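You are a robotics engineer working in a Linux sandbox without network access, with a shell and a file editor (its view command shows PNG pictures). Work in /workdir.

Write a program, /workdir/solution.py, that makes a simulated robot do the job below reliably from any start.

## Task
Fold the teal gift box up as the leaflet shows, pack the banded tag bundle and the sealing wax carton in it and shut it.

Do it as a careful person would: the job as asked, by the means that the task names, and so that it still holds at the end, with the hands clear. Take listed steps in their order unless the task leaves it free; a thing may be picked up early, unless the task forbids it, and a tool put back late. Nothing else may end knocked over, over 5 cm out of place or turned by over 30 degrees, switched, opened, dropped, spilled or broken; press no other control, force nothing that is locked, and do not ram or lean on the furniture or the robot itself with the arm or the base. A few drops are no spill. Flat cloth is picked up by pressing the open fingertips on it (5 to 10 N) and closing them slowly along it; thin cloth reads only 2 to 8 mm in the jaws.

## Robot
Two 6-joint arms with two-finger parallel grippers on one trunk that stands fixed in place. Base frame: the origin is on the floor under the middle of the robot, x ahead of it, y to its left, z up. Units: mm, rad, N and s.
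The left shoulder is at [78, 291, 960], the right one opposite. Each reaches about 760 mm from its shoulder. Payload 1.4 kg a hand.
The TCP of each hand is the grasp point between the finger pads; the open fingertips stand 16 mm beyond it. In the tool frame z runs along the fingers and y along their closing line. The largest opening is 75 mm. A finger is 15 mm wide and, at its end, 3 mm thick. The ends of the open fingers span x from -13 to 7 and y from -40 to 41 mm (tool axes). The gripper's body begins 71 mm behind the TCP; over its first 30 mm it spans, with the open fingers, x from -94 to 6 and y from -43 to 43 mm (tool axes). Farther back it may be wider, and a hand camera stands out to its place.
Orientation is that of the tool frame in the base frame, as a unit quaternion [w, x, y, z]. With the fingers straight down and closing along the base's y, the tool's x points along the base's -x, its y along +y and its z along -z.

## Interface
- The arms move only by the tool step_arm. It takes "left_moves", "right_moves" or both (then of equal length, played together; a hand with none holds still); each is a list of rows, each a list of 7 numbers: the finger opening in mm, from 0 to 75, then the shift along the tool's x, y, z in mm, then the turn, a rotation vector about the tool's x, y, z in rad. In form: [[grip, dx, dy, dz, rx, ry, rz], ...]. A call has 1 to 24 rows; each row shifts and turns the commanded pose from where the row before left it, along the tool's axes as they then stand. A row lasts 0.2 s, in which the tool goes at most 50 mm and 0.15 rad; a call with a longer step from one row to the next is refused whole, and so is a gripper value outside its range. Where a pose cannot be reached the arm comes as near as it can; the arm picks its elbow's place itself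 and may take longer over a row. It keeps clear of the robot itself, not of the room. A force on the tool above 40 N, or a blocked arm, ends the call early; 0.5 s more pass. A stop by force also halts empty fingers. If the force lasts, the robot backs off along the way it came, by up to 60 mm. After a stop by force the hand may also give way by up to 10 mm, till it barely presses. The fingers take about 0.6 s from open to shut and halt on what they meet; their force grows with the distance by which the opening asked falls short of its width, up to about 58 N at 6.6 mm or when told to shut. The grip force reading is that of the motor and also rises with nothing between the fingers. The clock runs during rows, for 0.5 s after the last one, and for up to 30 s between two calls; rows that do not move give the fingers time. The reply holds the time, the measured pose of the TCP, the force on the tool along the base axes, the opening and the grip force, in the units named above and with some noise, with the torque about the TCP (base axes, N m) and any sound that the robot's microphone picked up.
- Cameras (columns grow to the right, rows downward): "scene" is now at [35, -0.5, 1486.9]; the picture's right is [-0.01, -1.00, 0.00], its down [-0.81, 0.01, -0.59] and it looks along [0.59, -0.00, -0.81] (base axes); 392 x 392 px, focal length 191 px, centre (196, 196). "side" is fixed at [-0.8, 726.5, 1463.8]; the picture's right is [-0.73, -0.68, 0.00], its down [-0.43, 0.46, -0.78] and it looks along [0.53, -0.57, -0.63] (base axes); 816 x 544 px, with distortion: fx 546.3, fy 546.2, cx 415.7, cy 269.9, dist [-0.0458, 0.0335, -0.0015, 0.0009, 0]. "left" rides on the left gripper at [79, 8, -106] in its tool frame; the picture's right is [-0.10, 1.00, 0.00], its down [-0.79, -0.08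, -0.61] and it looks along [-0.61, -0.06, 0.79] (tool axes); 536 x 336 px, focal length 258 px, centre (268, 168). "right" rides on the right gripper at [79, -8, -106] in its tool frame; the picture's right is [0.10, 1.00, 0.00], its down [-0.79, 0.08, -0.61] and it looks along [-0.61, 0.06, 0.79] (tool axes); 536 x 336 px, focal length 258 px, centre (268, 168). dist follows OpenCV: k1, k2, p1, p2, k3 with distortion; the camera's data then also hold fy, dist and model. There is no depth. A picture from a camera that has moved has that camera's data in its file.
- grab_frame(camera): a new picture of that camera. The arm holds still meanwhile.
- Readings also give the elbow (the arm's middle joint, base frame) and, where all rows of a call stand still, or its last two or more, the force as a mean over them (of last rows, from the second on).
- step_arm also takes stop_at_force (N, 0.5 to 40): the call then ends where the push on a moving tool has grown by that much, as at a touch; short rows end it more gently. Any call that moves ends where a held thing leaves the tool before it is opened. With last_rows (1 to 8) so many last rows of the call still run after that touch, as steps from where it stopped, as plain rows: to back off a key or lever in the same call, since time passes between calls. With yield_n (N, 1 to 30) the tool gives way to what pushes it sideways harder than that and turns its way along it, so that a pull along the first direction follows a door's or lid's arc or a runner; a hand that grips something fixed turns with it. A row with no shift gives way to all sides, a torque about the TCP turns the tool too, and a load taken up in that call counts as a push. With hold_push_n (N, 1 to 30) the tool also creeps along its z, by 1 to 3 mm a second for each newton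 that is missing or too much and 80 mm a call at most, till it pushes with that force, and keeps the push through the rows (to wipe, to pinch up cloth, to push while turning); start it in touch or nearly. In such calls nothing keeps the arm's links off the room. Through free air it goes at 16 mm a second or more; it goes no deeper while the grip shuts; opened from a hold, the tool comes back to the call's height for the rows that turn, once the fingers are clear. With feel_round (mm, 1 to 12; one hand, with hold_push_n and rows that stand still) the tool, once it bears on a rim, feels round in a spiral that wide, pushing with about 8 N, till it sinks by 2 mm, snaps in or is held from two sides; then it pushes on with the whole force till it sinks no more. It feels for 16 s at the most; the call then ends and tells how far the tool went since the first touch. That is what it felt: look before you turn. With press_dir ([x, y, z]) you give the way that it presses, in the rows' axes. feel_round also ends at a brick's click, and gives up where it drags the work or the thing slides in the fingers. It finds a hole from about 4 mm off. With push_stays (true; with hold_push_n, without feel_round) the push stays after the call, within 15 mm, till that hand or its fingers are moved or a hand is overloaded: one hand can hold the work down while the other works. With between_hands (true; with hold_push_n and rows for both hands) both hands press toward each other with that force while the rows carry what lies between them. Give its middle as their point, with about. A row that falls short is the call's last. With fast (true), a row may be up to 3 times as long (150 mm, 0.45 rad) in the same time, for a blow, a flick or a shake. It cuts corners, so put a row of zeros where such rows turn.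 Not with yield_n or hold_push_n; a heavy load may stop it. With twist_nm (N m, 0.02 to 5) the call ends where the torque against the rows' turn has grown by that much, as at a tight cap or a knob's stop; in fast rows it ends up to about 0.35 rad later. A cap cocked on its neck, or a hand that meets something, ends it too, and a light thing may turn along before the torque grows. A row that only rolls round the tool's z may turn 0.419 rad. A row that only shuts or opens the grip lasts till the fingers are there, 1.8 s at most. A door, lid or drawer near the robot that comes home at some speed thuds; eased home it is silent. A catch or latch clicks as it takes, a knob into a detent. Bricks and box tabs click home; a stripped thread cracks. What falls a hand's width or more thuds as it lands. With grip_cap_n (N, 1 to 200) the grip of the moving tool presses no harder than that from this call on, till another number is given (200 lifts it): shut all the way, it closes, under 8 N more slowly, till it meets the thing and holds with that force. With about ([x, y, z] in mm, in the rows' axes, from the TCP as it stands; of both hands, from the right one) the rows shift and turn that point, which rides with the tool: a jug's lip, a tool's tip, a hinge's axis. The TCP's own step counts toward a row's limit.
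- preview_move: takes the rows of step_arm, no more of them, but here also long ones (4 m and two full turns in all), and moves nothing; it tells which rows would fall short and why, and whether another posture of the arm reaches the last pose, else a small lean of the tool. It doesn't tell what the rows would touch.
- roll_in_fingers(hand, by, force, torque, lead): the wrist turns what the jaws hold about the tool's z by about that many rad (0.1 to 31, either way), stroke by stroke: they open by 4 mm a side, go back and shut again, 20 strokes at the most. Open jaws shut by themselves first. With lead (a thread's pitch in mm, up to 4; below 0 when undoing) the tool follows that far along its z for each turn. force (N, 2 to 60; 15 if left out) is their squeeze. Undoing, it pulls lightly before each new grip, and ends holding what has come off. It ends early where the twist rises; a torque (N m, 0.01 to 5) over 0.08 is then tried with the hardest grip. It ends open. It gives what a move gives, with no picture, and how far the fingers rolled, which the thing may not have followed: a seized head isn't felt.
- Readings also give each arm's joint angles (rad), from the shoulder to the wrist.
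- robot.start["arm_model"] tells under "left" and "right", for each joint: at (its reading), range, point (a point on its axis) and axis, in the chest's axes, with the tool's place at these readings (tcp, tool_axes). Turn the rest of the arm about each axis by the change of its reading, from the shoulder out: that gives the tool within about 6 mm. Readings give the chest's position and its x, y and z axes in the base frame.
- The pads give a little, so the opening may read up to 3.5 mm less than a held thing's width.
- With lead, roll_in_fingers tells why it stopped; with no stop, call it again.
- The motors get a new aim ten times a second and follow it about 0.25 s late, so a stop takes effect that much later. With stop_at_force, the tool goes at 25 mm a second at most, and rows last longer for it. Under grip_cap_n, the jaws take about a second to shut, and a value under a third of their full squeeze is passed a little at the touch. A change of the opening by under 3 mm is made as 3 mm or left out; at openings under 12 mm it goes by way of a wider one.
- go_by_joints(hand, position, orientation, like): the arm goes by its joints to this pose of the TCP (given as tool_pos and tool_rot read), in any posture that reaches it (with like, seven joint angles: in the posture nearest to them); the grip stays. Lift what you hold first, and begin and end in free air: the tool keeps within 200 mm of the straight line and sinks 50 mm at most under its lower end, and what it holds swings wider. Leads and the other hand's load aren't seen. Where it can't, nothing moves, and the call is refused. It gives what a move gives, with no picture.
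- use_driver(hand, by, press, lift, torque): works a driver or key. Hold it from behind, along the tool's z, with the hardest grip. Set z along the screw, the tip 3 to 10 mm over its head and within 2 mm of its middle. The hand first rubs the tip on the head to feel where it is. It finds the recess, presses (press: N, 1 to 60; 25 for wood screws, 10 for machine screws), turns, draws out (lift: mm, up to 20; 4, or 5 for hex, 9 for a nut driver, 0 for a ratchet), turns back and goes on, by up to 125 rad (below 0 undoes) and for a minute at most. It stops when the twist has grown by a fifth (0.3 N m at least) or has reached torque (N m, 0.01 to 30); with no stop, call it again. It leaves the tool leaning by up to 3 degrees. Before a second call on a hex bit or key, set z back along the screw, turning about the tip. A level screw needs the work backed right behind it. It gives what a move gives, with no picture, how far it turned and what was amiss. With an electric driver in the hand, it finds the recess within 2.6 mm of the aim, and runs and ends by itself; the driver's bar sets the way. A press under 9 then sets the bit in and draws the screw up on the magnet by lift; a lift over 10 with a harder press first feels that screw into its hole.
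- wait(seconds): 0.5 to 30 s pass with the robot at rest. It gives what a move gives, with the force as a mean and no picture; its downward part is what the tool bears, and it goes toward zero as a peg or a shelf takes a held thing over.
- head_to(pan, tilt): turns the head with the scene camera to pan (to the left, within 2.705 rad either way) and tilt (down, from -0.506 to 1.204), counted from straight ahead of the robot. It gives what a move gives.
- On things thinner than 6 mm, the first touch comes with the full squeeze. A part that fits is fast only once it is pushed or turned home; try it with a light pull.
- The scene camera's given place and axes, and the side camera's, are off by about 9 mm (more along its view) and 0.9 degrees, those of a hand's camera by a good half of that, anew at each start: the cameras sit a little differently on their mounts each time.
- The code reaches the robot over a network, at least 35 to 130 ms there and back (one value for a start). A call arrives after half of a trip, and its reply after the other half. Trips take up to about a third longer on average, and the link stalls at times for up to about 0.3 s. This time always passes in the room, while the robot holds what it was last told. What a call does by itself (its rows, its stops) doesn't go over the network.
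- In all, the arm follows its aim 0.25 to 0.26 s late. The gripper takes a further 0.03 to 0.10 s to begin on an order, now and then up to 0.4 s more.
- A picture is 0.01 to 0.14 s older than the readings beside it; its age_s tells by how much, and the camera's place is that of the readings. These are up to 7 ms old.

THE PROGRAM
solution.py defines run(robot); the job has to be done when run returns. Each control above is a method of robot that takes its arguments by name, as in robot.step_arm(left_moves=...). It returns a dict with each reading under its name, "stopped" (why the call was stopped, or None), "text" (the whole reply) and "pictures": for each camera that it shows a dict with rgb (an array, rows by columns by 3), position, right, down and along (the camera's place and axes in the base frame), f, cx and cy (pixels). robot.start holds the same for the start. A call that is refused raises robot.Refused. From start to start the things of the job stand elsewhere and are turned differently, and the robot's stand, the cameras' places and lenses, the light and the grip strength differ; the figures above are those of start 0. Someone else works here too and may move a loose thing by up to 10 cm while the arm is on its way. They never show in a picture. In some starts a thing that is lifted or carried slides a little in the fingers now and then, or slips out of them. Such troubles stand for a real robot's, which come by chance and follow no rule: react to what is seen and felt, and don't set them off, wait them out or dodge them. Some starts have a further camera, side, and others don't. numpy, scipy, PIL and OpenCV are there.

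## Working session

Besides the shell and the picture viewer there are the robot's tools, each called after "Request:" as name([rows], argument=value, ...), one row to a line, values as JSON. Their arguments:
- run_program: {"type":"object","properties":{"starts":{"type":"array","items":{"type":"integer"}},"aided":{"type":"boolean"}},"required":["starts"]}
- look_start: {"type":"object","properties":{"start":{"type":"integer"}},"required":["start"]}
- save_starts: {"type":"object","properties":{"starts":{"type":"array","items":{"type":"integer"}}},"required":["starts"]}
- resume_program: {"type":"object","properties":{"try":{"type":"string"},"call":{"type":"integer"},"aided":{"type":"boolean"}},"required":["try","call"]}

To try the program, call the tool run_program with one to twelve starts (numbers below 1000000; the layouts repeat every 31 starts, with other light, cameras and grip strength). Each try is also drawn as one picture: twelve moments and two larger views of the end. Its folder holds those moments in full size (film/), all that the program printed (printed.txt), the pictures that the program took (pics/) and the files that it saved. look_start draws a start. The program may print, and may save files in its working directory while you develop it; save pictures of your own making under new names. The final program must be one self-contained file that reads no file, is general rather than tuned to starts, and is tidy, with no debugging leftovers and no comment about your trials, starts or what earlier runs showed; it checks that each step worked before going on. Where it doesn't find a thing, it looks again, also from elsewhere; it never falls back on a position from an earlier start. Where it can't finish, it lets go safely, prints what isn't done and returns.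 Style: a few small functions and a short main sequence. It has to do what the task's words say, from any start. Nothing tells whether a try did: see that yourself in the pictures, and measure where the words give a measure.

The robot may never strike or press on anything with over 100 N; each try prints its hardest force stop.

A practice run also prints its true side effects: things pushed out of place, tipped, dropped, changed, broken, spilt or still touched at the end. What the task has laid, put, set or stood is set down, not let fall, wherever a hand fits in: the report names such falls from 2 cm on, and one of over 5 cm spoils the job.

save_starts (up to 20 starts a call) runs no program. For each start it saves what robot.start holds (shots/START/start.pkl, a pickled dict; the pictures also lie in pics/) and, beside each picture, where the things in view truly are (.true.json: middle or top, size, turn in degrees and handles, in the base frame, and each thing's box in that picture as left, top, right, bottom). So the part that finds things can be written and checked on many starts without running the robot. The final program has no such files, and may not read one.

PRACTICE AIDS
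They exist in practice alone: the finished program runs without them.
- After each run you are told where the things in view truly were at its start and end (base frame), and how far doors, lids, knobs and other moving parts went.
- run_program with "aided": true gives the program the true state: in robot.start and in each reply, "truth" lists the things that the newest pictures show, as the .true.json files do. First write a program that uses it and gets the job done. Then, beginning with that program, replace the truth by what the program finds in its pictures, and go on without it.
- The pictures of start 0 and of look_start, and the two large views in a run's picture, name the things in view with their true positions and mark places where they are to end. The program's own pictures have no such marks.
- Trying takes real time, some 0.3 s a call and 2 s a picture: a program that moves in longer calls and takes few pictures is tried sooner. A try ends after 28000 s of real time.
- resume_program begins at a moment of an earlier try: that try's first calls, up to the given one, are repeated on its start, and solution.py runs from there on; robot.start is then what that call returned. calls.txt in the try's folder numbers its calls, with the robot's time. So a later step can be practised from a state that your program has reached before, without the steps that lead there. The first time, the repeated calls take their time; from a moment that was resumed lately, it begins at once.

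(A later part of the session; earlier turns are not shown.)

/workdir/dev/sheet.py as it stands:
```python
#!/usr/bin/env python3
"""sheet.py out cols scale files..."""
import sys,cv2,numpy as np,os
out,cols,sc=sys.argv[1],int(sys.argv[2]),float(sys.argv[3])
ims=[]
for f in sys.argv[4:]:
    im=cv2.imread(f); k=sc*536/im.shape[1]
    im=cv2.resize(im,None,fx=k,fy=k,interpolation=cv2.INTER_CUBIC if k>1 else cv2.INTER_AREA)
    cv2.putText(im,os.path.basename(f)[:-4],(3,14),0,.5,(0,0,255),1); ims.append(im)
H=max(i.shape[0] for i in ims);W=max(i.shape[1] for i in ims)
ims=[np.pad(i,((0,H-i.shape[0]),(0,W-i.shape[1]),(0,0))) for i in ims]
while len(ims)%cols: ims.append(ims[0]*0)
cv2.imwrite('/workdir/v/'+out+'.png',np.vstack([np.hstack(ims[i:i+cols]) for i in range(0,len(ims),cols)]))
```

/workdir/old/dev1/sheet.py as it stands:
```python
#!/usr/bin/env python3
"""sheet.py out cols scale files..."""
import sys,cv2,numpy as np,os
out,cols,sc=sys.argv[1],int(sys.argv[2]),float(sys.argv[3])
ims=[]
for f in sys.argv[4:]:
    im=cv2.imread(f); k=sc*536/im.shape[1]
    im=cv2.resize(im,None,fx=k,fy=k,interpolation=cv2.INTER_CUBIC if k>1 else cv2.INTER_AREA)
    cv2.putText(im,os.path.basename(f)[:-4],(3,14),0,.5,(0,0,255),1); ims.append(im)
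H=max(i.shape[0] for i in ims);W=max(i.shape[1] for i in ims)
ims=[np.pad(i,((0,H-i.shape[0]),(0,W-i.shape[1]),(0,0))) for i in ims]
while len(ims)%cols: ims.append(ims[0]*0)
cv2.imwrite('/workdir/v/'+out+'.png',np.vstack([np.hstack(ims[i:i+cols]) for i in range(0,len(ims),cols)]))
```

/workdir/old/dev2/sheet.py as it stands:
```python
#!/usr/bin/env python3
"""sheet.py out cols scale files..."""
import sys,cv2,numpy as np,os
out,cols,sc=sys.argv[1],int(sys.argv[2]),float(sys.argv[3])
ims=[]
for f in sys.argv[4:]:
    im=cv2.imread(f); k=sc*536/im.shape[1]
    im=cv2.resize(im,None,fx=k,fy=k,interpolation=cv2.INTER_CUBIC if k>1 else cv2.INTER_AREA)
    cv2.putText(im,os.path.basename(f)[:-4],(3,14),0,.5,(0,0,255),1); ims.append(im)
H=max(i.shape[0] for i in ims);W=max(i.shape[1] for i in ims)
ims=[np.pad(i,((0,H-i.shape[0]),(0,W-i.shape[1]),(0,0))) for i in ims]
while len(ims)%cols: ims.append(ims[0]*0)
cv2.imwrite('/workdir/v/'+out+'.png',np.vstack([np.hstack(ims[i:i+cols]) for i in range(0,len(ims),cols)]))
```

```bash
cd /workdir; cat src/d_move.py; sed -n '/def take_hold/,/^def pinch_move/p' src/f_plan.py
```

```text
# ---------------------------------------------------------------- moving

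APART = 45          # mm that the arms keep between them


class Aim:
    """A point of the tool at a place, with the tool's axes, its opening and the force it pushes with.

    `pace` is in mm a row. `grip` is the opening to ask for where the jaws are to press on something.
    """

    def __init__(self, place, axes, opening, point=FINGERTIPS, push=(0, 0, 0), pace=40, grip=None):
        self.place, self.axes, self.opening, self.grip = vec(*place), axes, opening, grip
        self.point, self.push, self.pace = vec(*point), vec(*push), pace

    def tool(self):
        return pose(self.place - self.axes @ self.point, self.axes)

    def order(self):
        return self.opening if self.grip is None else self.grip

    def balls(self, coarse=False):
        return moved(self.tool(), hand_balls(round(self.opening), coarse))

    def but(self, **changes):
        return Aim(**{**vars(self), **changes})

    def shifted(self, *by):
        return self.but(place=self.place + by)

    def eased(self, *by):
        """The same without a push, and perhaps shifted."""
        return self.but(place=self.place + (by or 0), push=(0, 0, 0), pace=30)

    def seen_from(self, frame):
        return self.but(place=apply(frame, self.place), axes=frame[:3, :3] @ self.axes, push=frame[:3, :3] @ self.push)


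def still(aim, rows):
    """Keeps an aim up for some rows, stirring a little against the joints' friction."""
    return [aim.shifted(0, 0, .3 * (i % 2)) for i in range(rows)]


def landing(aim):
    """Comes down on a spot without a push, which would lead the soft arm astray in the air, and presses only then."""
    touch = aim.eased(0, 0, -3).but(pace=5)
    return [aim.eased(0, 0, 9), touch, touch.shifted(0, 0, -.3), aim.but(push=aim.push * min(1, 5 / norm(aim.push))), aim]


class Arm:
    """Turns wanted joint angles into rows, allowing for the joints' friction and give."""

    def __init__(self, hand):
        self.hand, self.slack, self.bias = hand, np.zeros(6), np.zeros(6)

    def read(self, reply):
        w, *axis = vec(*reply[self.hand + '_tool_rot'])
        turn = 2 * np.arctan2(norm(axis), w) * vec(*axis) / max(norm(axis), 1e-9)
        self.measured = pose(reply[self.hand + '_tool_pos'], rot(turn))
        self.q, self.width = backward(self.hand, self.measured), reply[self.hand + '_gripper_width']

    def start_afresh(self, lost=True):
        """After a stop the robot's commanded pose is known only roughly, till the next rest in free air."""
        self.wanted, self.command, self.push, self.lost = self.q, self.measured, np.zeros(3), lost

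    def bearable(self, q, point, push):
        """As much of a push as the arm can keep up between calls without counting as blocked."""
        lead = forward(self.hand, pushing(self.hand, q, point, push)) - forward(self.hand, q)
        return push * min(1, 82 / max(norm(lead[:3, 3]), 1))

    def command_for(self, q, point, push):
        self.slack = np.clip(self.slack + (q - self.wanted) / .002, -1, 1)
        self.wanted, self.push = q, push
        return forward(self.hand, pushing(self.hand, q, point, push) + STICTION * self.slack + self.bias)

    def rows_needed(self, command, speed):
        D = inv(self.command) @ command
        return int(max(norm(D[:3, 3]) / 49, norm(rotvec(D[:3, :3])) / .148) / speed) + 1

    def rows_to(self, command, count):
        rows = []
        for left in range(count, 0, -1):
            D = inv(self.command) @ command
            row = np.r_[np.round(D[:3, 3] / left, 1), np.round(rotvec(D[:3, :3]) / left, 3)]
            self.command = self.command @ nudge(row)
            rows.append([float(self.opening), *map(float, row)])
        return rows


class Rig:
    """The robot, with what is known of it and of the box."""

    def __init__(self, robot):
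        self.robot, self.arms, self.heard, self.table = robot, {h: Arm(h) for h in HANDS}, '', None
        pictures = robot.start['pictures']
        self.take(robot.start)
        for arm in self.arms.values():
            arm.start_afresh(False)
            arm.opening = 75
        self.given_mounts = {h: inv(self.arms[h].measured) @ camera_pose(pictures[h]) for h in HANDS}
        self.belief = Belief({h: find_mount(pictures[h], h) for h in HANDS})

    def take(self, reply):
        self.reply = reply
        for arm in self.arms.values():
            arm.read(reply)

    def tool(self, hand):
        return self.belief.tool(hand, self.arms[hand].q)

    def aimed(self, hand):
        return self.belief.tool(hand, self.arms[hand].wanted)

    def send(self, rows, options):
        """Runs rows; tells whether all were done."""
        total = len(next(iter(rows.values())))
        for i in range(0, total, 24):
            self.take(self.robot.step_arm(**{h + '_moves': r[i:i + 24] for h, r in rows.items()}, **options))
            self.heard += str(self.reply.get('heard') or '')
            short = [h for h in rows if self.reply['stopped'] or any(key.startswith(h + ' hand') for key in self.reply)]
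            if short:
                for h in short if i + 24 >= total else rows:
                    self.arms[h].start_afresh()
                return False
        return True

    def play(self, path, **options):
        """Runs a list of {hand: (joints, opening, point, push)}; tells whether all of it was done."""
        rows = {h: [] for h in path[0]}
        for i, moment in enumerate(path):
            pause, commands = i == len(path) - 1 or max(map(len, rows.values())) > 20, {}
            for h, (q, opening, point, push) in moment.items():
                arm = self.arms[h]
                arm.opening = np.clip(opening, 0, 75)
                commands[h] = arm.command_for(q, point, arm.bearable(q, point, push) if pause else push)
            count = max(self.arms[h].rows_needed(commands[h], 2 if options.get('fast') else 1) for h in rows)
            rows = {h: rows[h] + self.arms[h].rows_to(commands[h], count) for h in rows}
            if pause:
                if not self.send(rows, options):
                    return False
                rows = {h: [] for h in rows}
        return True

    def go(self, ways, frame=None, **options):
        """Takes each hand straight through its list of aims, both in step. Aims are in the box's frame unless another is given."""
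        frame = self.belief.box() if frame is None else frame
        now, path = {h: (self.aimed(h), self.arms[h].push) for h in ways}, []
        for aims in zip(*ways.values()):
            legs, count = {}, 1
            for h, aim in zip(ways, aims):
                aim, (T, push) = aim.seen_from(frame), now[h]
                start, turn = apply(T, aim.point), rotvec(aim.axes @ T[:3, :3].T)
                count = max(count, norm(aim.place - start) / aim.pace, norm(aim.tool()[:3, 3] - T[:3, 3]) / 40,
                            norm(turn) / min(.12, aim.pace / 250), norm(aim.push - push) / 6)
                legs[h], now[h] = (aim, start, T[:3, :3], turn, push), (aim.tool(), aim.push)
            for t in np.linspace(0, 1, int(np.ceil(count - 1e-3)) + 1)[1:]:
                path.append({h: (self.belief.joints(h, aim.but(place=start + t * (aim.place - start), axes=rot(t * turn) @ R).tool()),
                                 aim.order(), aim.point, push + t * (aim.push - push))
                             for h, (aim, start, R, turn, push) in legs.items()})
        return self.play(path, **options)

    def outer_share(self, hand, aim):
        """What share of a downward push is borne by the finger that does not hold the aim's point."""
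        across = turned(self.tool(hand), -2 * aim.point * (0, 1, 0)) / 1000
        force, torque = (vec(*self.reply[hand + key]) for key in ('_wrist_force', '_wrist_torque'))
        full = np.cross(across, (0, 0, max(force[2], 10)))
        return .5 + torque @ full / (full @ full)

    def off_aim(self, hand, aim):
        """By how much the hand's point lies beyond an aim, in the box's frame."""
        return apply(inv(self.belief.box()) @ self.tool(hand), aim.point) - aim.place

    def touched(self, hand, height):
        """Takes in that a fingertip rests on something so high above the table."""
        arm = self.arms[hand]
        corners = [(x, side * (arm.width / 2 + thick), TIP) for x in (-8, 7) for side in (-1, 1) for thick in (0, 3)]

        def lowest(x):
            return apply(self.belief.tool(hand, arm.q, x), corners)[:, 2].min() - TABLE
        if abs(lowest(self.belief.x) - height) < 12:
            self.belief.learn(lowest, height, 1)

    def settle(self, hand):
        """Learns from a rest in free air by how much the arm misses its aim."""
        arm = self.arms[hand]
        if arm.lost or abs(arm.wanted - arm.q).max() > .025:
            arm.wanted, arm.command, arm.lost = arm.q, arm.measured @ inv(forward(hand, arm.wanted)) @ arm.command, False
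        arm.bias = np.clip(arm.bias + .5 * (arm.wanted - arm.q), -.012, .012)

    def reachable_above(self, hand, T, height):
        """Joint angles with the fingertips above those of T, leant outward as far as the wrist needs."""
        tips = apply(T, FINGERTIPS)
        tips[2] = max(tips[2], TABLE + height)
        out = tips - SHOULDER[hand]
        heading, best = np.degrees(np.arctan2(out[1], out[0])), None
        for lean in (*range(0, 61, 5), *range(-5, -31, -5)):
            q = self.belief.joints(hand, Aim(tips, leaning(lean, heading) @ T[:3, :3], 0).tool())
            if best is None or joint_room(q) > joint_room(best):
                best = q
            if joint_room(q) > .06:
                break
        return best

    def between(self, hand, start, goal):
        """Joint angles from one posture to another, never lower than the line between both ends."""
        ends = [apply(forward(hand, q), FINGERTIPS) for q in (start, goal)]
        way = []
        for t in np.linspace(0, 1, int(max(abs(goal - start).max() / .2, norm(ends[1] - ends[0]) / 50)) + 2)[1:]:
            q = start + t * (goal - start)
            T = forward(hand, q)
            sunk = (1 - t) * ends[0][2] + t * ends[1][2] - apply(T, FINGERTIPS)[2]
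            higher = backward(hand, pose((0, 0, sunk)) @ T)
            way.append(higher if sunk > 1 and joint_room(higher) > .02 else q)
        return way

    def commanded_balls(self, hand):
        arm = self.arms[hand]
        return arm_balls(hand, backward(hand, arm.command), arm.opening)

    def route(self, hand, goal, opening):
        """A way to those joint angles that keeps clear of the robot, the other arm and the box."""
        start, other = self.arms[hand].wanted, self.commanded_balls(OTHER[hand])
        frames, to_box, best = panel_frames(self.belief.angles()), inv(self.belief.box()), (-np.inf, None)

        def room(q):
            balls, own = arm_balls(hand, q, opening), moved(to_box @ self.belief.tool(hand, q), hand_balls(round(opening), True))
            return min(body_room(hand, balls), gap(balls, other) - APART, box_gap(own, frames) - 8)

        def aside(q, swing, up):
            return self.reachable_above(hand, pose((0, 0, up)) @ self.belief.tool(hand, q - vec(swing, 0, 0, 0, 0, 0)), 0)

        enough = min(room(start), room(goal), 0) - 1
        for swing, up in ((0, 0), (.25, 0), (0, 80), (.5, 40), (.25, 150), (.8, 100), (.5, 220)):
            stops = [start, aside(start, swing, up), aside(goal, swing, up), goal] if swing or up else [start, goal]
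            way = [q for a, b in zip(stops, stops[1:]) for q in self.between(hand, a, b)]
            least = min(map(room, way))
            if least > best[0] and min(map(joint_room, way)) > -.02:
                best = (least, way)
            if best[0] > enough:
                break
        return best[1] or [goal]

    def rise(self, hand, height):
        """Lifts a hand straight up if its fingertips are lower than that."""
        if apply(self.aimed(hand), FINGERTIPS)[2] < TABLE + height - 3:
            T = self.belief.tool(hand, self.reachable_above(hand, self.aimed(hand), height))
            self.go({hand: [Aim(apply(T, FINGERTIPS), T[:3, :3], self.arms[hand].opening)]}, pose())

    def travel(self, hand, aim, height=80, frame=None, gently=False):
        """Takes a hand over the top of the box to rest above an aim."""
        frame = self.belief.box() if frame is None else frame
        goal = self.reachable_above(hand, frame @ aim.tool(), height)
        self.belief.new_posture(hand)
        for _ in range(3):
            self.rise(hand, min(height, 80))
            way = self.route(hand, goal, aim.opening)
            if self.play([{hand: (q, aim.order(), FINGERTIPS, np.zeros(3))} for q in way + way[-1:]], fast=not gently):
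                return self.settle(hand)
            self.rise(hand, 130)
        raise Trouble(f'the {hand} arm cannot get through')

    def park(self, *hands):
        for h in hands:
            out = 50 if h == LEFT else -35
            aim = Aim(SHOULDER[h] + (290 * cos(out), 290 * sin(out), -20), hand_axes(90 + out, 20, out), 75)
            if norm(self.aimed(h)[:3, 3] - aim.tool()[:3, 3]) > 30:
                self.travel(h, aim, 190, pose())

    def picture(self, camera):
        picture = dict(self.robot.grab_frame(camera=camera)['pictures'][camera], name=camera)
        if camera in HANDS:
            picture['joints'] = backward(camera, camera_pose(picture) @ inv(self.given_mounts[camera]))
        picture['arms'] = {h: (arm.q, arm.width) for h, arm in self.arms.items()}
        return self.prepared(picture)

    def prepared(self, picture):
        """Adds to a picture how teal each pixel is, with nan where the robot's own arms may be."""
        hidden, to_camera = np.zeros(picture['rgb'].shape[:2], np.uint8), inv(self.belief.camera(picture))
        for h, (q, width) in picture['arms'].items():
            balls = moved(to_camera @ self.belief.tool(h, q) @ inv(forward(h, q)), arm_balls(h, q, width, False))
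            for ball in balls[balls[:, 2] > 50 + balls[:, 3]]:
                radius = (ball[3] + (1.5 if h == picture['name'] else 8)) * picture['f'] * norm(ball[:3]) / ball[2] ** 2
                cv2.circle(hidden, tuple(int(v) for v in project(picture, ball[:3])), int(radius) + 1, 1, -1)
        if picture['name'] in HANDS:
            hidden[int(project(picture, apply(inv(self.belief.mounts[picture['name']]), (8, 0, -63)))[1]):] = 1
        else:
            platform = apply(to_camera, [(x, y, 860) for x, y in ((160, 416), (160, -416), (0, -416), (0, 416))])
            cv2.fillConvexPoly(hidden, project(picture, platform).astype(np.int32), 1)
        picture['teal'], picture['blue'] = tealness(picture['rgb'])
        picture['teal'][hidden > 0] = np.nan
        return picture

    def look(self, camera, picture=None):
        """Updates the belief from one picture; tells whether the box was seen as believed."""
        return self.belief.see(picture or self.picture(camera), min(apply(self.tool(h), FINGERTIPS)[2] for h in HANDS) > TABLE + 45)
    def take_hold(self):
        if 'grip' in self.aims:
            self.do('above', 'down', grip_cap_n=200)
            self.do('grip', grip_cap_n=32)
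            if not 1 < self.rig.arms[self.hand].width + 3.5 < 14:
                self.let_go()
                return False
            return self.do('hold')
        return self.do('above', 'down', 'hold')

    def let_go(self):
        return self.do('free', grip_cap_n=200) or self.do('free')

    def lag(self, stage):
        """How far the hand is from the end of a stage."""
        return norm(self.rig.off_aim(self.hand, self.aims[stage][-1]))

    def begin(self, choose=True):
        """Brings the hand above its work and the holder into touch, and makes the aims from a fresh look."""
        holder = self.holder
        for _ in range(4):
            if choose:
                self.choose()
            if gap(self.rig.commanded_balls(OTHER[self.hand]), self.space) < APART + 4:
                self.rig.park(OTHER[self.hand])
            if self.come() or holder:
                self.do('above', grip_cap_n=200)
                if not sight(self.rig, self.hand, 2, 1):
                    continue
            if holder:
                holder.come()
                if not (holder.take_hold() and sight(self.rig, self.hand, 2, 1)):
                    continue
                holder.landed = self.rig.off_aim(holder.hand, holder.aims['hold'][-1])
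            return self.rebuild()
        raise Trouble('the hands do not get to the box')


def across(origin, heading, along, pitch, flip):
    """A maker of aims for jaws that close along x, which runs from `origin` toward `heading`.

    `tilt` swings the fingertips toward +x. `finger` is -1 or 1 for the tip on that side, 0 for the middle.
    """
    frame, s, corner = flat_pose(*origin, heading, 0), -1 if flip else 1, 7.5 * abs(sin(pitch))

    def at(x, z, tilt, width, finger=0, push=(0, 0), pace=40, grip=None):
        return Aim((x - corner * sin(tilt), along, z + corner * cos(tilt)), hand_axes(180 * flip, tilt, 0, pitch * s), width,
                   (0, finger * s * width / 2, TIP), (push[0], 0, push[1]), pace, grip).seen_from(frame)
    return at


def touching(frames, name, spot, axes, width=0, point=FINGERTIPS, drop=0):
    """The aim at which a finger just touches a panel's outer face near a spot, and the way out from there."""
    back = np.maximum(-frames[name][:3, 2], (-1, -1, 1e-6))
    back /= norm(back)
    place = apply(frames[name], (*spot, 0))
    place[2] = max(place[2] - drop, 5)
    aim = Aim(place + 50 * back, axes, width, point)
    balls, out = aim.balls()[hand_balls(round(width))[:, 1] * point[1] >= 0], 50.
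    for _ in range(25):
        free = panel_gap(balls, frames, name)
        if free < .2 or out < -15:
            break
        out, balls = out - free, balls - free * np.r_[back, 0]
    return aim.but(place=place + out * back), back


def bearing(rig, hand, u, v):
    """The heading from a shoulder to a spot, in the box's frame."""
    x, y, _ = apply(inv(rig.belief.box()), SHOULDER[hand])
    return np.degrees(np.arctan2(v - y, u - x))


def press_move(rig, hand, spots, force, folds=()):
    """Shut fingers press on one of the spots, which are given best first."""
    def build(spot, roll, lean, toward):
        aim = Aim((*spots[spot], 4), hand_axes(heading + 90 + roll, lean, heading + toward), 0, push=(0, 0, -force))
        return dict(above=[aim.eased(0, 0, 72)], down=landing(aim)[:3], hold=landing(aim)[3:], free=[aim.eased(0, 0, 1), aim.eased(0, 0, 72)])
    heading = bearing(rig, hand, *spots[0])
    return Move(rig, hand, build, ('base',) if abs(spots[0][1]) < 80 else ('base', 'back', 'lid'), dict.fromkeys(('down', 'hold'), dict(folds)),
                spot=(range(len(spots)), .002), roll=((-80, -40, 0, 40, 80), 0), lean=((5, 20, 35, 48), .0006), toward=((-35, 0, 35), 0))


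def pinch_move(rig, hand, force, alongs, tilts=(), sides=(1, -1)):
```

```bash
cd /workdir; awk '$1+0>=320 && $1+0<=420 || /^  >|^==|^   /' runs/052_start6/log.txt | sed -n '/^326 /,/^385 /p' | cut -c1-170 | head -70; echo; sed -n '/^296 /,/^309 /p' runs/052_start25/log.txt | cut -c1-170
```

```text
326 651s   l grip e[-2 0 -1] g2/38   front=22 far=89 ffe=82 box[389 170 -1]
327 652s   l hold e[-4 2 -6] g2/33   
328 652s look r 88/133 d[5 2 0] E[-8 1 -0] W far:80/90 nfe:77/73 top:23/6 inner:71/86 | 
331 661s   r above+near+low+swing e[-4 -0 3] g75/2  h[-1 -2 0] near=70 front=76 nfe=90 inner=80 ffe=89 bundle[438 -54 762 140]
332 663s   r out e[-1 -3 -0] g75/0   front=38 nfe=73 ffe=87
334 665s look r 126/152 d[0 -1 0] E[-7 3 0] W near:77/70 nfe:79/73 top:13/5 inner:72/80 | far=82 ffe=80
334 665s MARK raise_front 
== fold front
334 665s MARK fold 
== roll_over
  > front_move r al-12 pi-20 fl0 s0.07 c0.05 pair-0.03
  > pinch_move l si-1 al40 pi30 fl1 ti0 s0.07 c0.06 pair0.00
337 676s look r 90/98 d[2 0 -0] E[-10 3 1] W near:77/70 nfe:79/73 inner:76/80 | 
339 682s   l above+down e[-1 -1 -0] g40/0   
340 684s   l grip e[3 -2 1] g2/46   near=90 front=33 nfe=85
341 685s   l hold e[0 1 -1] g2/33   
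342 685s look r 92/112 d[-1 3 -0] E[-10 1 1] W near:77/90 nfe:79/85 inner:76/80 | 
343 687s   r above+near e[-4 -2 0] g75/0   
344 689s   r 0 e[-2 -1 3] g75/2  h[1 -2 0] front=73 far=79 nfe=89 ffe=85
346 691s   r 1 e[-1 5 8] g45/2  h[1 -2 0] front=87 inner=92 ffe=89
347 693s   r 2 e[-2 18 9] g42/2  h[1 -2 -0] inner=95
349 695s   r 3 e[-3 21 12] g34/4  h[1 -2 -0] front=90 far=83 top=14 inner=114 ffe=91
350 697s   r 4 e[-1 28 24] g21/27  h[1 -2 -0] far=85 top=27 inner=120
352 700s   r 5 e[-2 24 21] g9/48  h[1 -2 -0] far=88 top=57 inner=122
   SURPRISE {'front': np.float64(51.61695754316328), 'top': np.float64(42.55830417187259), 'inner': np.float64(66.02977706409183)}
355 704s look r 81/98 d[-7 -1 -0] E[-5 2 0] W near:90/80 nfe:90/79 top:43/25 inner:66/84 ffe:90/80 | near=80 front=51 far=82 nfe=79 top=25 inner=84 ffe=80
355 704s MARK roll_over 
== fold front
355 704s MARK fold 
== roll_over
  > front_move r al0 pi-30 fl0 s0.05 c0.06 pair-0.01
  > pinch_move l si1 al40 pi-30 fl0 ti0 s0.07 c0.06 pair0.00
359 719s look r 59/70 d[-0 -2 -0] E[-5 3 1] W near:90/80 nfe:90/79 top:43/25 inner:66/84 ffe:90/80 | 
361 724s   l above+down e[-1 -4 1] g40/0   
362 725s   l grip e[-3 -3 -2] g2/34   far=89 ffe=87
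363 727s   l hold e[-5 -0 -6] g2/34   
364 727s look r 39/52 d[2 -0 0] E[-6 2 0] W near:90/80 far:84/89 nfe:90/79 top:42/25 inner:65/84 | 
365 729s   r above+near e[-3 -1 0] g75/0   
366 731s   r 0 e[-2 3 5] g75/2  h[-1 -3 0] front=86 nfe=102 top=22 inner=75 ffe=89
368 733s   r 1 e[-6 8 6] g46/0  h[-1 -3 0] front=90 nfe=92
369 735s   r 2 e[-7 17 6] g41/3  h[-1 -3 0] front=88 nfe=89 inner=89
   !370 stopped: stopped in row 6 (right hand): the held thing left the tool; the commanded pose 
371 738s   r 3 e[-6 21 16] g33/2  h[2 -3 4] near=83 top=25 inner=100
372 741s   r 4 e[-3 28 22] g19/25  h[0 -2 -0] near=86 top=40 inner=116
374 744s   r 5 e[-3 22 19] g9/54  h[-0 -0 -0] near=88 front=91 top=58 inner=122
   SURPRISE {'front': np.float64(52.6922838836297), 'top': np.float64(39.954171047354876), 'inner': np.float64(69.1800091385837)}
377 748s look r 84/96 d[1 -0 -1] E[-5 1 -0] W near:90/81 nfe:90/80 top:40/27 inner:69/83 ffe:90/81 | near=81 front=52 far=82 nfe=80 top=27 inner=83 ffe=81
377 748s MARK roll_over 
== fold front
377 748s MARK fold 
== roll_over
  > front_move r al-12 pi-20 fl0 s0.07 c0.05 pair-0.04
  > pinch_move l si-1 al20 pi30 fl0 ti0 s0.02 c0.10 pair0.00
381 762s look r 85/96 d[1 -5 -0] E[-7 6 -0] W near:90/81 nfe:90/80 top:40/27 inner:70/83 ffe:90/81 | 
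383 766s   l above+down e[8 -2 3] g40/1   near=91 nfe=88
384 769s   l grip e[6 -6 6] g3/33   near=88 nbe=83 nfe=86 box[396 169 -1]
385 770s   l hold e[6 -3 1] g3/33   
```

```bash
cd /workdir; ls runs/052_start6/d3[3-9]* runs/052_start27/d3[4-9]* | tr '\n' ' '; python3 dev/sheet.py a 4 .9 $(ls runs/052_start6/d3[3-7]* | head -8) $(ls runs/052_start27/d3[4-9]* | head -4)
```

```text
runs/052_start27/d347_r_swing.jpg runs/052_start27/d363_r_1.jpg runs/052_start27/d366_r_3.jpg runs/052_start27/d394_r_1.jpg runs/052_start27/d397_r_3.jpg runs/052_start6/d331_r_swing.jpg runs/052_start6/d346_r_1.jpg runs/052_start6/d349_r_3.jpg runs/052_start6/d352_r_5.jpg runs/052_start6/d368_r_1.jpg runs/052_start6/d371_r_3.jpg runs/052_start6/d374_r_5.jpg runs/052_start6/d390_r_1.jpg runs/052_start6/d393_r_3.jpg runs/052_start6/d396_r_5.jpg 
```

View /workdir/v/a.png

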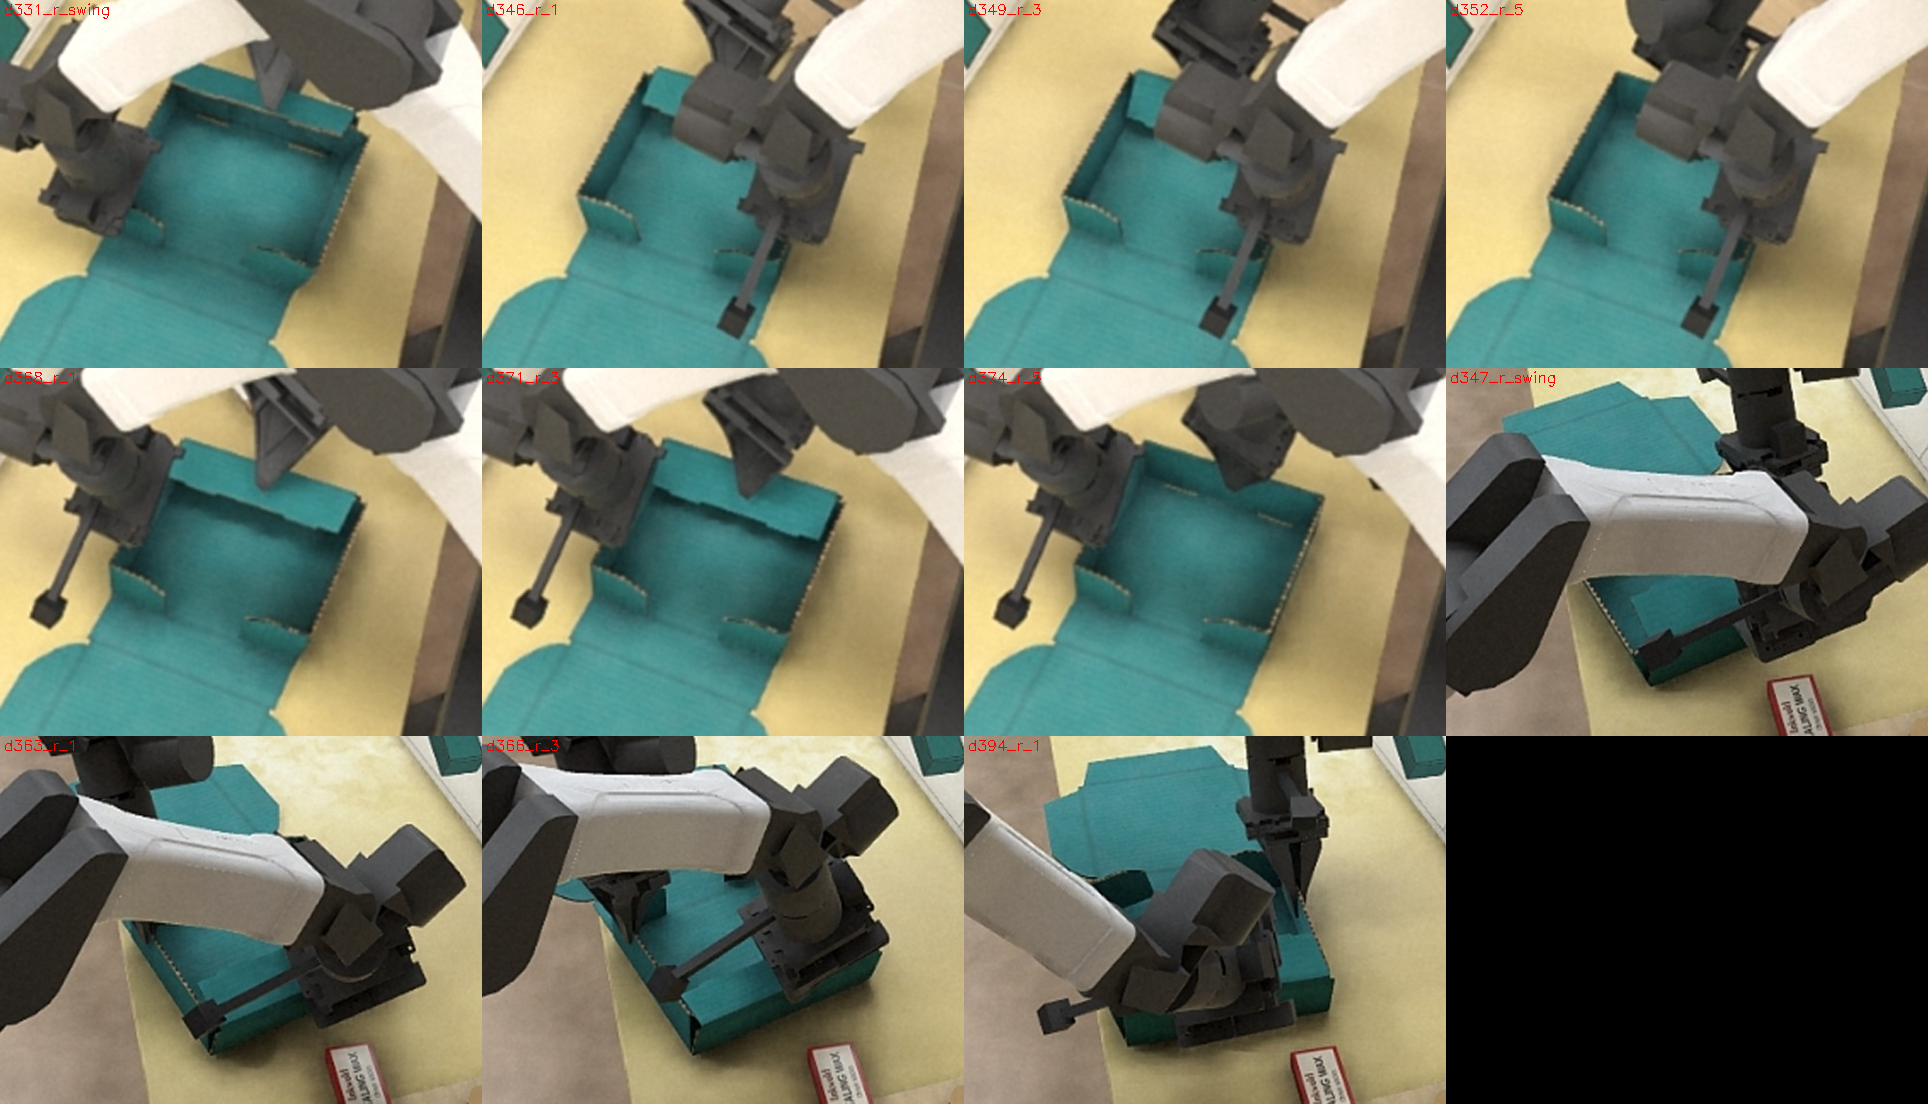

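```bash
cd /workdir; for s in 25 10 27 3 1 11; do echo "## $s"; grep -B6 -A3 -E "swing e.*front=(4|5)[0-9]" runs/052_start$s/log.txt | head -10 | cut -c1-170; done; cat src/b_box.py | head -60
```

```text
## 25
  > pinch_move l si-1 al20 pi20 fl1 ti0 s0.10 c0.04 pair0.00
297 580s look r 116/132 d[2 0 0] E[10 3 1] W top:32/10 inner:65/86 | 
299 584s   l above+down e[-3 -1 -0] g40/0   
300 586s   l grip e[1 -1 0] g2/42   near=89 nfe=73 front=10
301 587s   l hold e[0 2 -1] g2/32   
302 587s look r 87/141 d[-2 1 -0] E[11 2 1] W near:78/89 top:32/10 front:18/10 inner:64/85 | 
305 597s   r above+near+low+swing e[1 -4 -8] g75/0  h[1 -2 -0] nfe=87 front=49 ffe=72 far=72 box[482 80 15]
306 599s   r out e[-4 -2 -7] g75/0   nfe=83 front=23 ffe=69
   SURPRISE {'front': np.float64(22.23400125455659), 'top': np.float64(26.011076155873354), 'inner': np.float64(70.45045163042876)}
308 601s look r 122/130 d[-7 -4 -0] E[11 3 0] W nfe:79/71 top:26/10 inner:71/85 ffe:79/69 | near=78 nfe=71
## 10
  > pinch_move l si-1 al40 pi0 fl0 ti0 s0.14 c0.00 pair0.00
241 515s look r 171/175 d[0 -4 -2] E[-8 1 1] W top:47/9 inner:48/83 | 
243 520s   l above+down e[3 -1 2] g39/0   
244 522s   l grip e[6 -0 2] g2/56   near=89 front=12 box[378 118 -24]
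245 523s   l hold e[5 0 -0] g2/35   
246 523s look r 74/134 d[-5 0 -0] E[-11 1 0] W near:75/89 front:24/12 top:47/9 inner:48/83 | 
249 533s   r above+near+low+swing e[6 -5 -8] g75/0  h[2 0 -0] near=92 nfe=88 front=52 far=71 ffe=74 box[382 121 -23]
250 534s   r out e[2 -1 1] g75/0   nfe=85 front=25 ffe=69
   SURPRISE {'front': np.float64(22.71163005757952), 'top': np.float64(50.51153988826488), 'inner': np.float64(45.07383494294089)}
252 537s look r 162/170 d[-9 -4 0] E[-8 0 1] W nfe:79/72 top:50/10 inner:45/83 ffe:79/69 | near=81 nfe=72
## 27
  > pinch_move l si1 al20 pi-20 fl1 ti0 s0.07 c0.04 pair0.00
270 556s look r 133/155 d[-1 -1 -0] E[-5 -12 -2] W nfe:76/71 top:38/53 inner:54/36 | 
273 560s   l above+down e[1 2 0] g40/0   
274 562s   l grip e[-2 1 -4] g2/27   fbe=83 far=89 box[455 117 2]
275 564s   l hold e[-4 3 -7] g2/30   
276 564s look r 99/138 d[4 -0 -0] E[-3 -12 -1] W fbe:89/83 top:38/52 inner:55/36 far:79/90 | 
279 574s   r above+near+low+swing e[-0 -10 -6] g75/0  h[-2 -1 0] nfe=74 near=77 front=46 ffe=88 far=92 carton[555 -164 764 92]
280 575s   r out e[3 -3 1] g75/0   nfe=71 front=22 ffe=84 far=90
   SURPRISE {'front': np.float64(22.442279150048083), 'top': np.float64(63.517508176006075), 'inner': np.float64(24.505490016089944)}
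282 577s look r 133/146 d[2 -3 0] E[-2 -11 -2] W fbe:88/82 nfe:79/71 top:64/53 inner:24/37 | ffe=79 far=81
## 3
  > pinch_move l si1 al40 pi-30 fl0 ti0 s0.08 c0.06 pair0.00
232 483s look r 152/178 d[1 -1 -0]  W nfe:80/72 top:163/80 ffe:27/79 | 
235 487s   l above+down e[1 1 -1] g40/0   
236 489s   l grip e[-3 -1 -3] g2/58   far=89 box[387 165 11]
237 491s   l hold e[-6 2 -6] g2/31   
238 491s look r 105/161 d[2 1 -0]  W far:72/89 nfe:80/72 top:164/80 ffe:27/79 | 
241 500s   r above+near+low+swing e[-1 -6 -3] g75/0  h[-1 -1 0] near=76 far=92 front=50 nfe=76 ffe=89
242 501s   r out e[2 -2 -0] g75/0   far=90 front=24 nfe=72 ffe=84
244 503s look r 128/145 d[6 2 0]  W front:31/24 nfe:79/72 top:40/81 inner:54/8 | far=82 ffe=79
244 503s MARK raise_front 
## 1
  > pinch_move l si1 al40 pi0 fl1 ti0 s0.12 c0.00 pair0.00
224 462s look r 129/145 d[-5 2 0] E[11 -1 -1] W near:84/79 inner:37/4 top:57/89 ffe:71/76 fbe:91/87 | 
226 466s   l above+down e[2 -4 2] g39/0   
227 468s   l grip e[-2 -3 -2] g2/42   front=14 far=89 box[399 134 -4]
228 470s   l hold e[-2 -1 -5] g2/30   
229 470s look r 88/134 d[1 4 -0] E[12 -4 -1] W near:83/79 inner:37/4 top:59/89 ffe:71/76 far:71/89 fbe:91/87 | 
232 479s   r above+near+low+swing e[-3 -6 -9] g75/1  h[-2 -2 0] near=76 inner=6 front=46 nfe=74 ffe=87 far=90
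233 481s   r out e[3 -0 4] g75/0   front=22 nfe=72 ffe=82
   SURPRISE {'front': np.float64(22.429077373195575), 'top': np.float64(131.95910728351353), 'inner': np.float64(-6.0), 'ffe': np.float64(79.00000000752557)}
235 483s look r 131/164 d[4 -0 -0] E[13 -6 -0] W inner:-6/6 top:133/89 nfe:79/72 | ffe=76 far=81
## 11
  > pinch_move l si1 al40 pi-10 fl1 ti0 s0.10 c0.02 pair0.00
294 580s look r 123/161 d[1 -1 0] E[1 8 1] W nfe:79/69 top:164/84 | 
296 586s   l above+down e[3 2 0] g40/0   
297 587s   l grip e[-1 3 -3] g2/31   far=89 fbe=75
298 589s   l hold e[-4 5 -7] g2/31   
299 589s look r 82/138 d[2 -0 0] E[1 9 1] W nfe:79/69 top:165/84 far:81/90 fbe:85/75 | 
302 598s   r above+near+low+swing e[-15 1 -12] g75/1  h[-2 -1 -0] near=76 nfe=72 front=43 far=92 ffe=88 box[449 211 22]
303 600s   r out e[-4 -6 -9] g74/0   nfe=69 front=20 far=90 ffe=84
   SURPRISE {'front': np.float64(21.338483132518657), 'top': np.float64(157.00051066034445), 'inner': np.float64(9.533391329694027), 'ffe': np.float64(78.99999999177544)}
305 602s look r 115/159 d[7 -1 0] E[2 8 1] W nfe:79/69 top:158/84 fbe:83/75 | far=80 ffe=80


# ---------------------------------------------------------------- the blank

HALF = 1.4          # half the card's thickness
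SET = .55           # the share of a fold that a crease keeps


def mirrored(outline):
    return [(-u, v) for u, v in outline][::-1]


def make_panels():
    """For each panel: its parent, a point of its crease, the crease's direction and its outline, all lying flat."""
    def both(half):
        return half + mirrored(half)
    panels = {'base': (None, None, None, both([(94, -86.6), (94, 86.6)])),
              'front': ('base', (0, -86.6), (-1, 0), both([(95, -137.6), (95, -86.6)])),
              'top': ('front', (0, -137.6), (-1, 0), both([(91.5, -144.3), (91.5, -137.6)])),
              'inner': ('top', (0, -144.3), (-1, 0), both([(88, -192), (91, -144.3)])),
              'back': ('base', (0, 86.6), (1, 0), both([(94, 86.6), (94, 137.6)])),
              'lid': ('back', (0, 137.6), (1, 0), both([(89.6, 137.6), (89.6, 300.6)])),
              'flap': ('lid', (0, 300.6), (1, 0), both([(85, 300.6), (73, 343)]))}
    ear = [(98, 83.3), (143.3, 83.3), (143.3, 121), (133.5, 141.3), (98, 141.3)]
    wing = [(89.6, 144), (101, 148), (113, 159), (124, 175), (132.5, 192), (132.5, 277), (89.6, 294)]
    for side, s, put in (('far', 1, list), ('near', -1, mirrored)):
        panels[side] = ('base', (94 * s, 0), (0, -s), put([(94, -83.3), (145.2, -83.3), (145.2, 83.3), (94, 83.3)]))
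        panels[side + ' front ear'] = (side, (0, -83.3), (-1, 0), put([(u, -v) for u, v in ear][::-1]))
        panels[side + ' back ear'] = (side, (0, 83.3), (1, 0), put(ear))
        panels[side + ' wing'] = ('lid', (89.6 * s, 0), (0, -s), put(wing))
        panels[side + ' tab'] = ('inner', (0, -192), (-1, 0), put([(35, -195), (66, -195), (67.5, -192), (33.5, -192)]))
    return panels


PANELS = make_panels()
CREASES = [name for name in PANELS if name != 'base' and 'tab' not in name]


def panel_frames(angles):
    """For each panel the pose that takes its flat outline (at z = 0) to its place in the box's frame."""
    frames = {'base': pose((0, 0, HALF))}
    for name, (parent, point, axis, _) in PANELS.items():
        if parent:
            R, p = rot(np.radians(angles.get(name, 0)) * vec(*axis, 0)), vec(*point, 0)
            frames[name] = frames[parent] @ pose(p - R @ p, R)
    return frames


def lineage(name):
    return [] if name == 'base' else [name] + lineage(PANELS[name][0])


def raised(points, z=0.):
    return np.c_[np.asarray(points, float)[:, :2], np.full(len(points), z)]


def edge_lines(outline):
    corners = np.array(outline, float)
    runs = np.roll(corners, -1, 0) - corners
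    normals = np.c_[runs[:, 1], -runs[:, 0]] / norm(runs, axis=1)[:, None]
```

```bash
cd /workdir/runs; for d in $(ls -d 02[3-9]* 03* 04[0-8]* 053* | sort -u -t_ -k1,1); do echo "$d end $(stat -c %y $d/calls.txt | cut -c9-19) first $(ls -tr $d | head -1) $(stat -c %y $d/$(ls -tr $d | head -1) | cut -c12-19) calls $(wc -l < $d/calls.txt) $(grep -h real $d/printed.txt | head -1) $(head -1 $d/log.txt 2>/dev/null| cut -c1-30)"; done; head -3 053_start9/calls.txt | cut -c1-200
```

```text
023_start12 end 01 00:00:00 first film.png 00:00:00 calls 123 real 680 
024_start12 end 01 00:00:00 first film.png 00:00:00 calls 173 real 456 
025_start12 end 01 00:00:00 first film.png 00:00:00 calls 193 real 780 
026_start12 end 01 00:00:00 first film.png 00:00:00 calls 205 real 65 
027_start12 end 01 00:00:00 first film.png 00:00:00 calls 213 real 145 
028_start12 end 01 00:00:00 first film.png 00:00:00 calls 225 real 134 
029_start12 end 01 00:00:00 first film.png 00:00:00 calls 226 real 122 
030_start12 end 01 00:00:00 first film.png 00:00:00 calls 229 real 175 
031_start12 end 01 00:00:00 first film.png 00:00:00 calls 228  
032_start12 end 01 00:00:00 first film.png 00:00:00 calls 239  
033_start12 end 01 00:00:00 first film.png 00:00:00 calls 237  
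034_start12 end 01 00:00:00 first film.png 00:00:00 calls 214 real 348 
035_start12 end 01 00:00:00 first film.png 00:00:00 calls 296 real 536 
036_start12 end 01 00:00:00 first film.png 00:00:00 calls 101 real 141 
037_start12 end 01 00:00:00 first film.png 00:00:00 calls 318 real 141 
038_start12 end 01 00:00:00 first film.png 00:00:00 calls 369 real 533 
039_start12 end 01 00:00:00 first film.png 00:00:00 calls 422 real 382 
040_start12 end 01 00:00:00 first film.png 00:00:00 calls 483 real 399 
041_start12 end 01 00:00:00 first film.png 00:00:00 calls 484 real 201 
042_start12 end 01 00:00:00 first film.png 00:00:00 calls 485 real 209 
043_start12 end 01 00:00:00 first film.png 00:00:00 calls 495 real 203 
044_start12 end 01 00:00:00 first film.png 00:00:00 calls 507 real 294 
045_start12 end 01 00:00:00 first film.png 00:00:00 calls 512 real 190 
046_start12 end 01 00:00:00 first film.png 00:00:00 calls 526 real 347 
047_start12 end 01 00:00:00 first film.png 00:00:00 calls 532 real 113 
048_start12 end 01 00:00:00 first film.png 00:00:00 calls 531 real 121 
053_start9 end 01 00:00:00 first film.png 00:00:00 calls 474 real 818 sim 881 == fold flap
1 2.0 s step_arm
2 4.3 s step_arm
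3 4.4 s grab_frame
```

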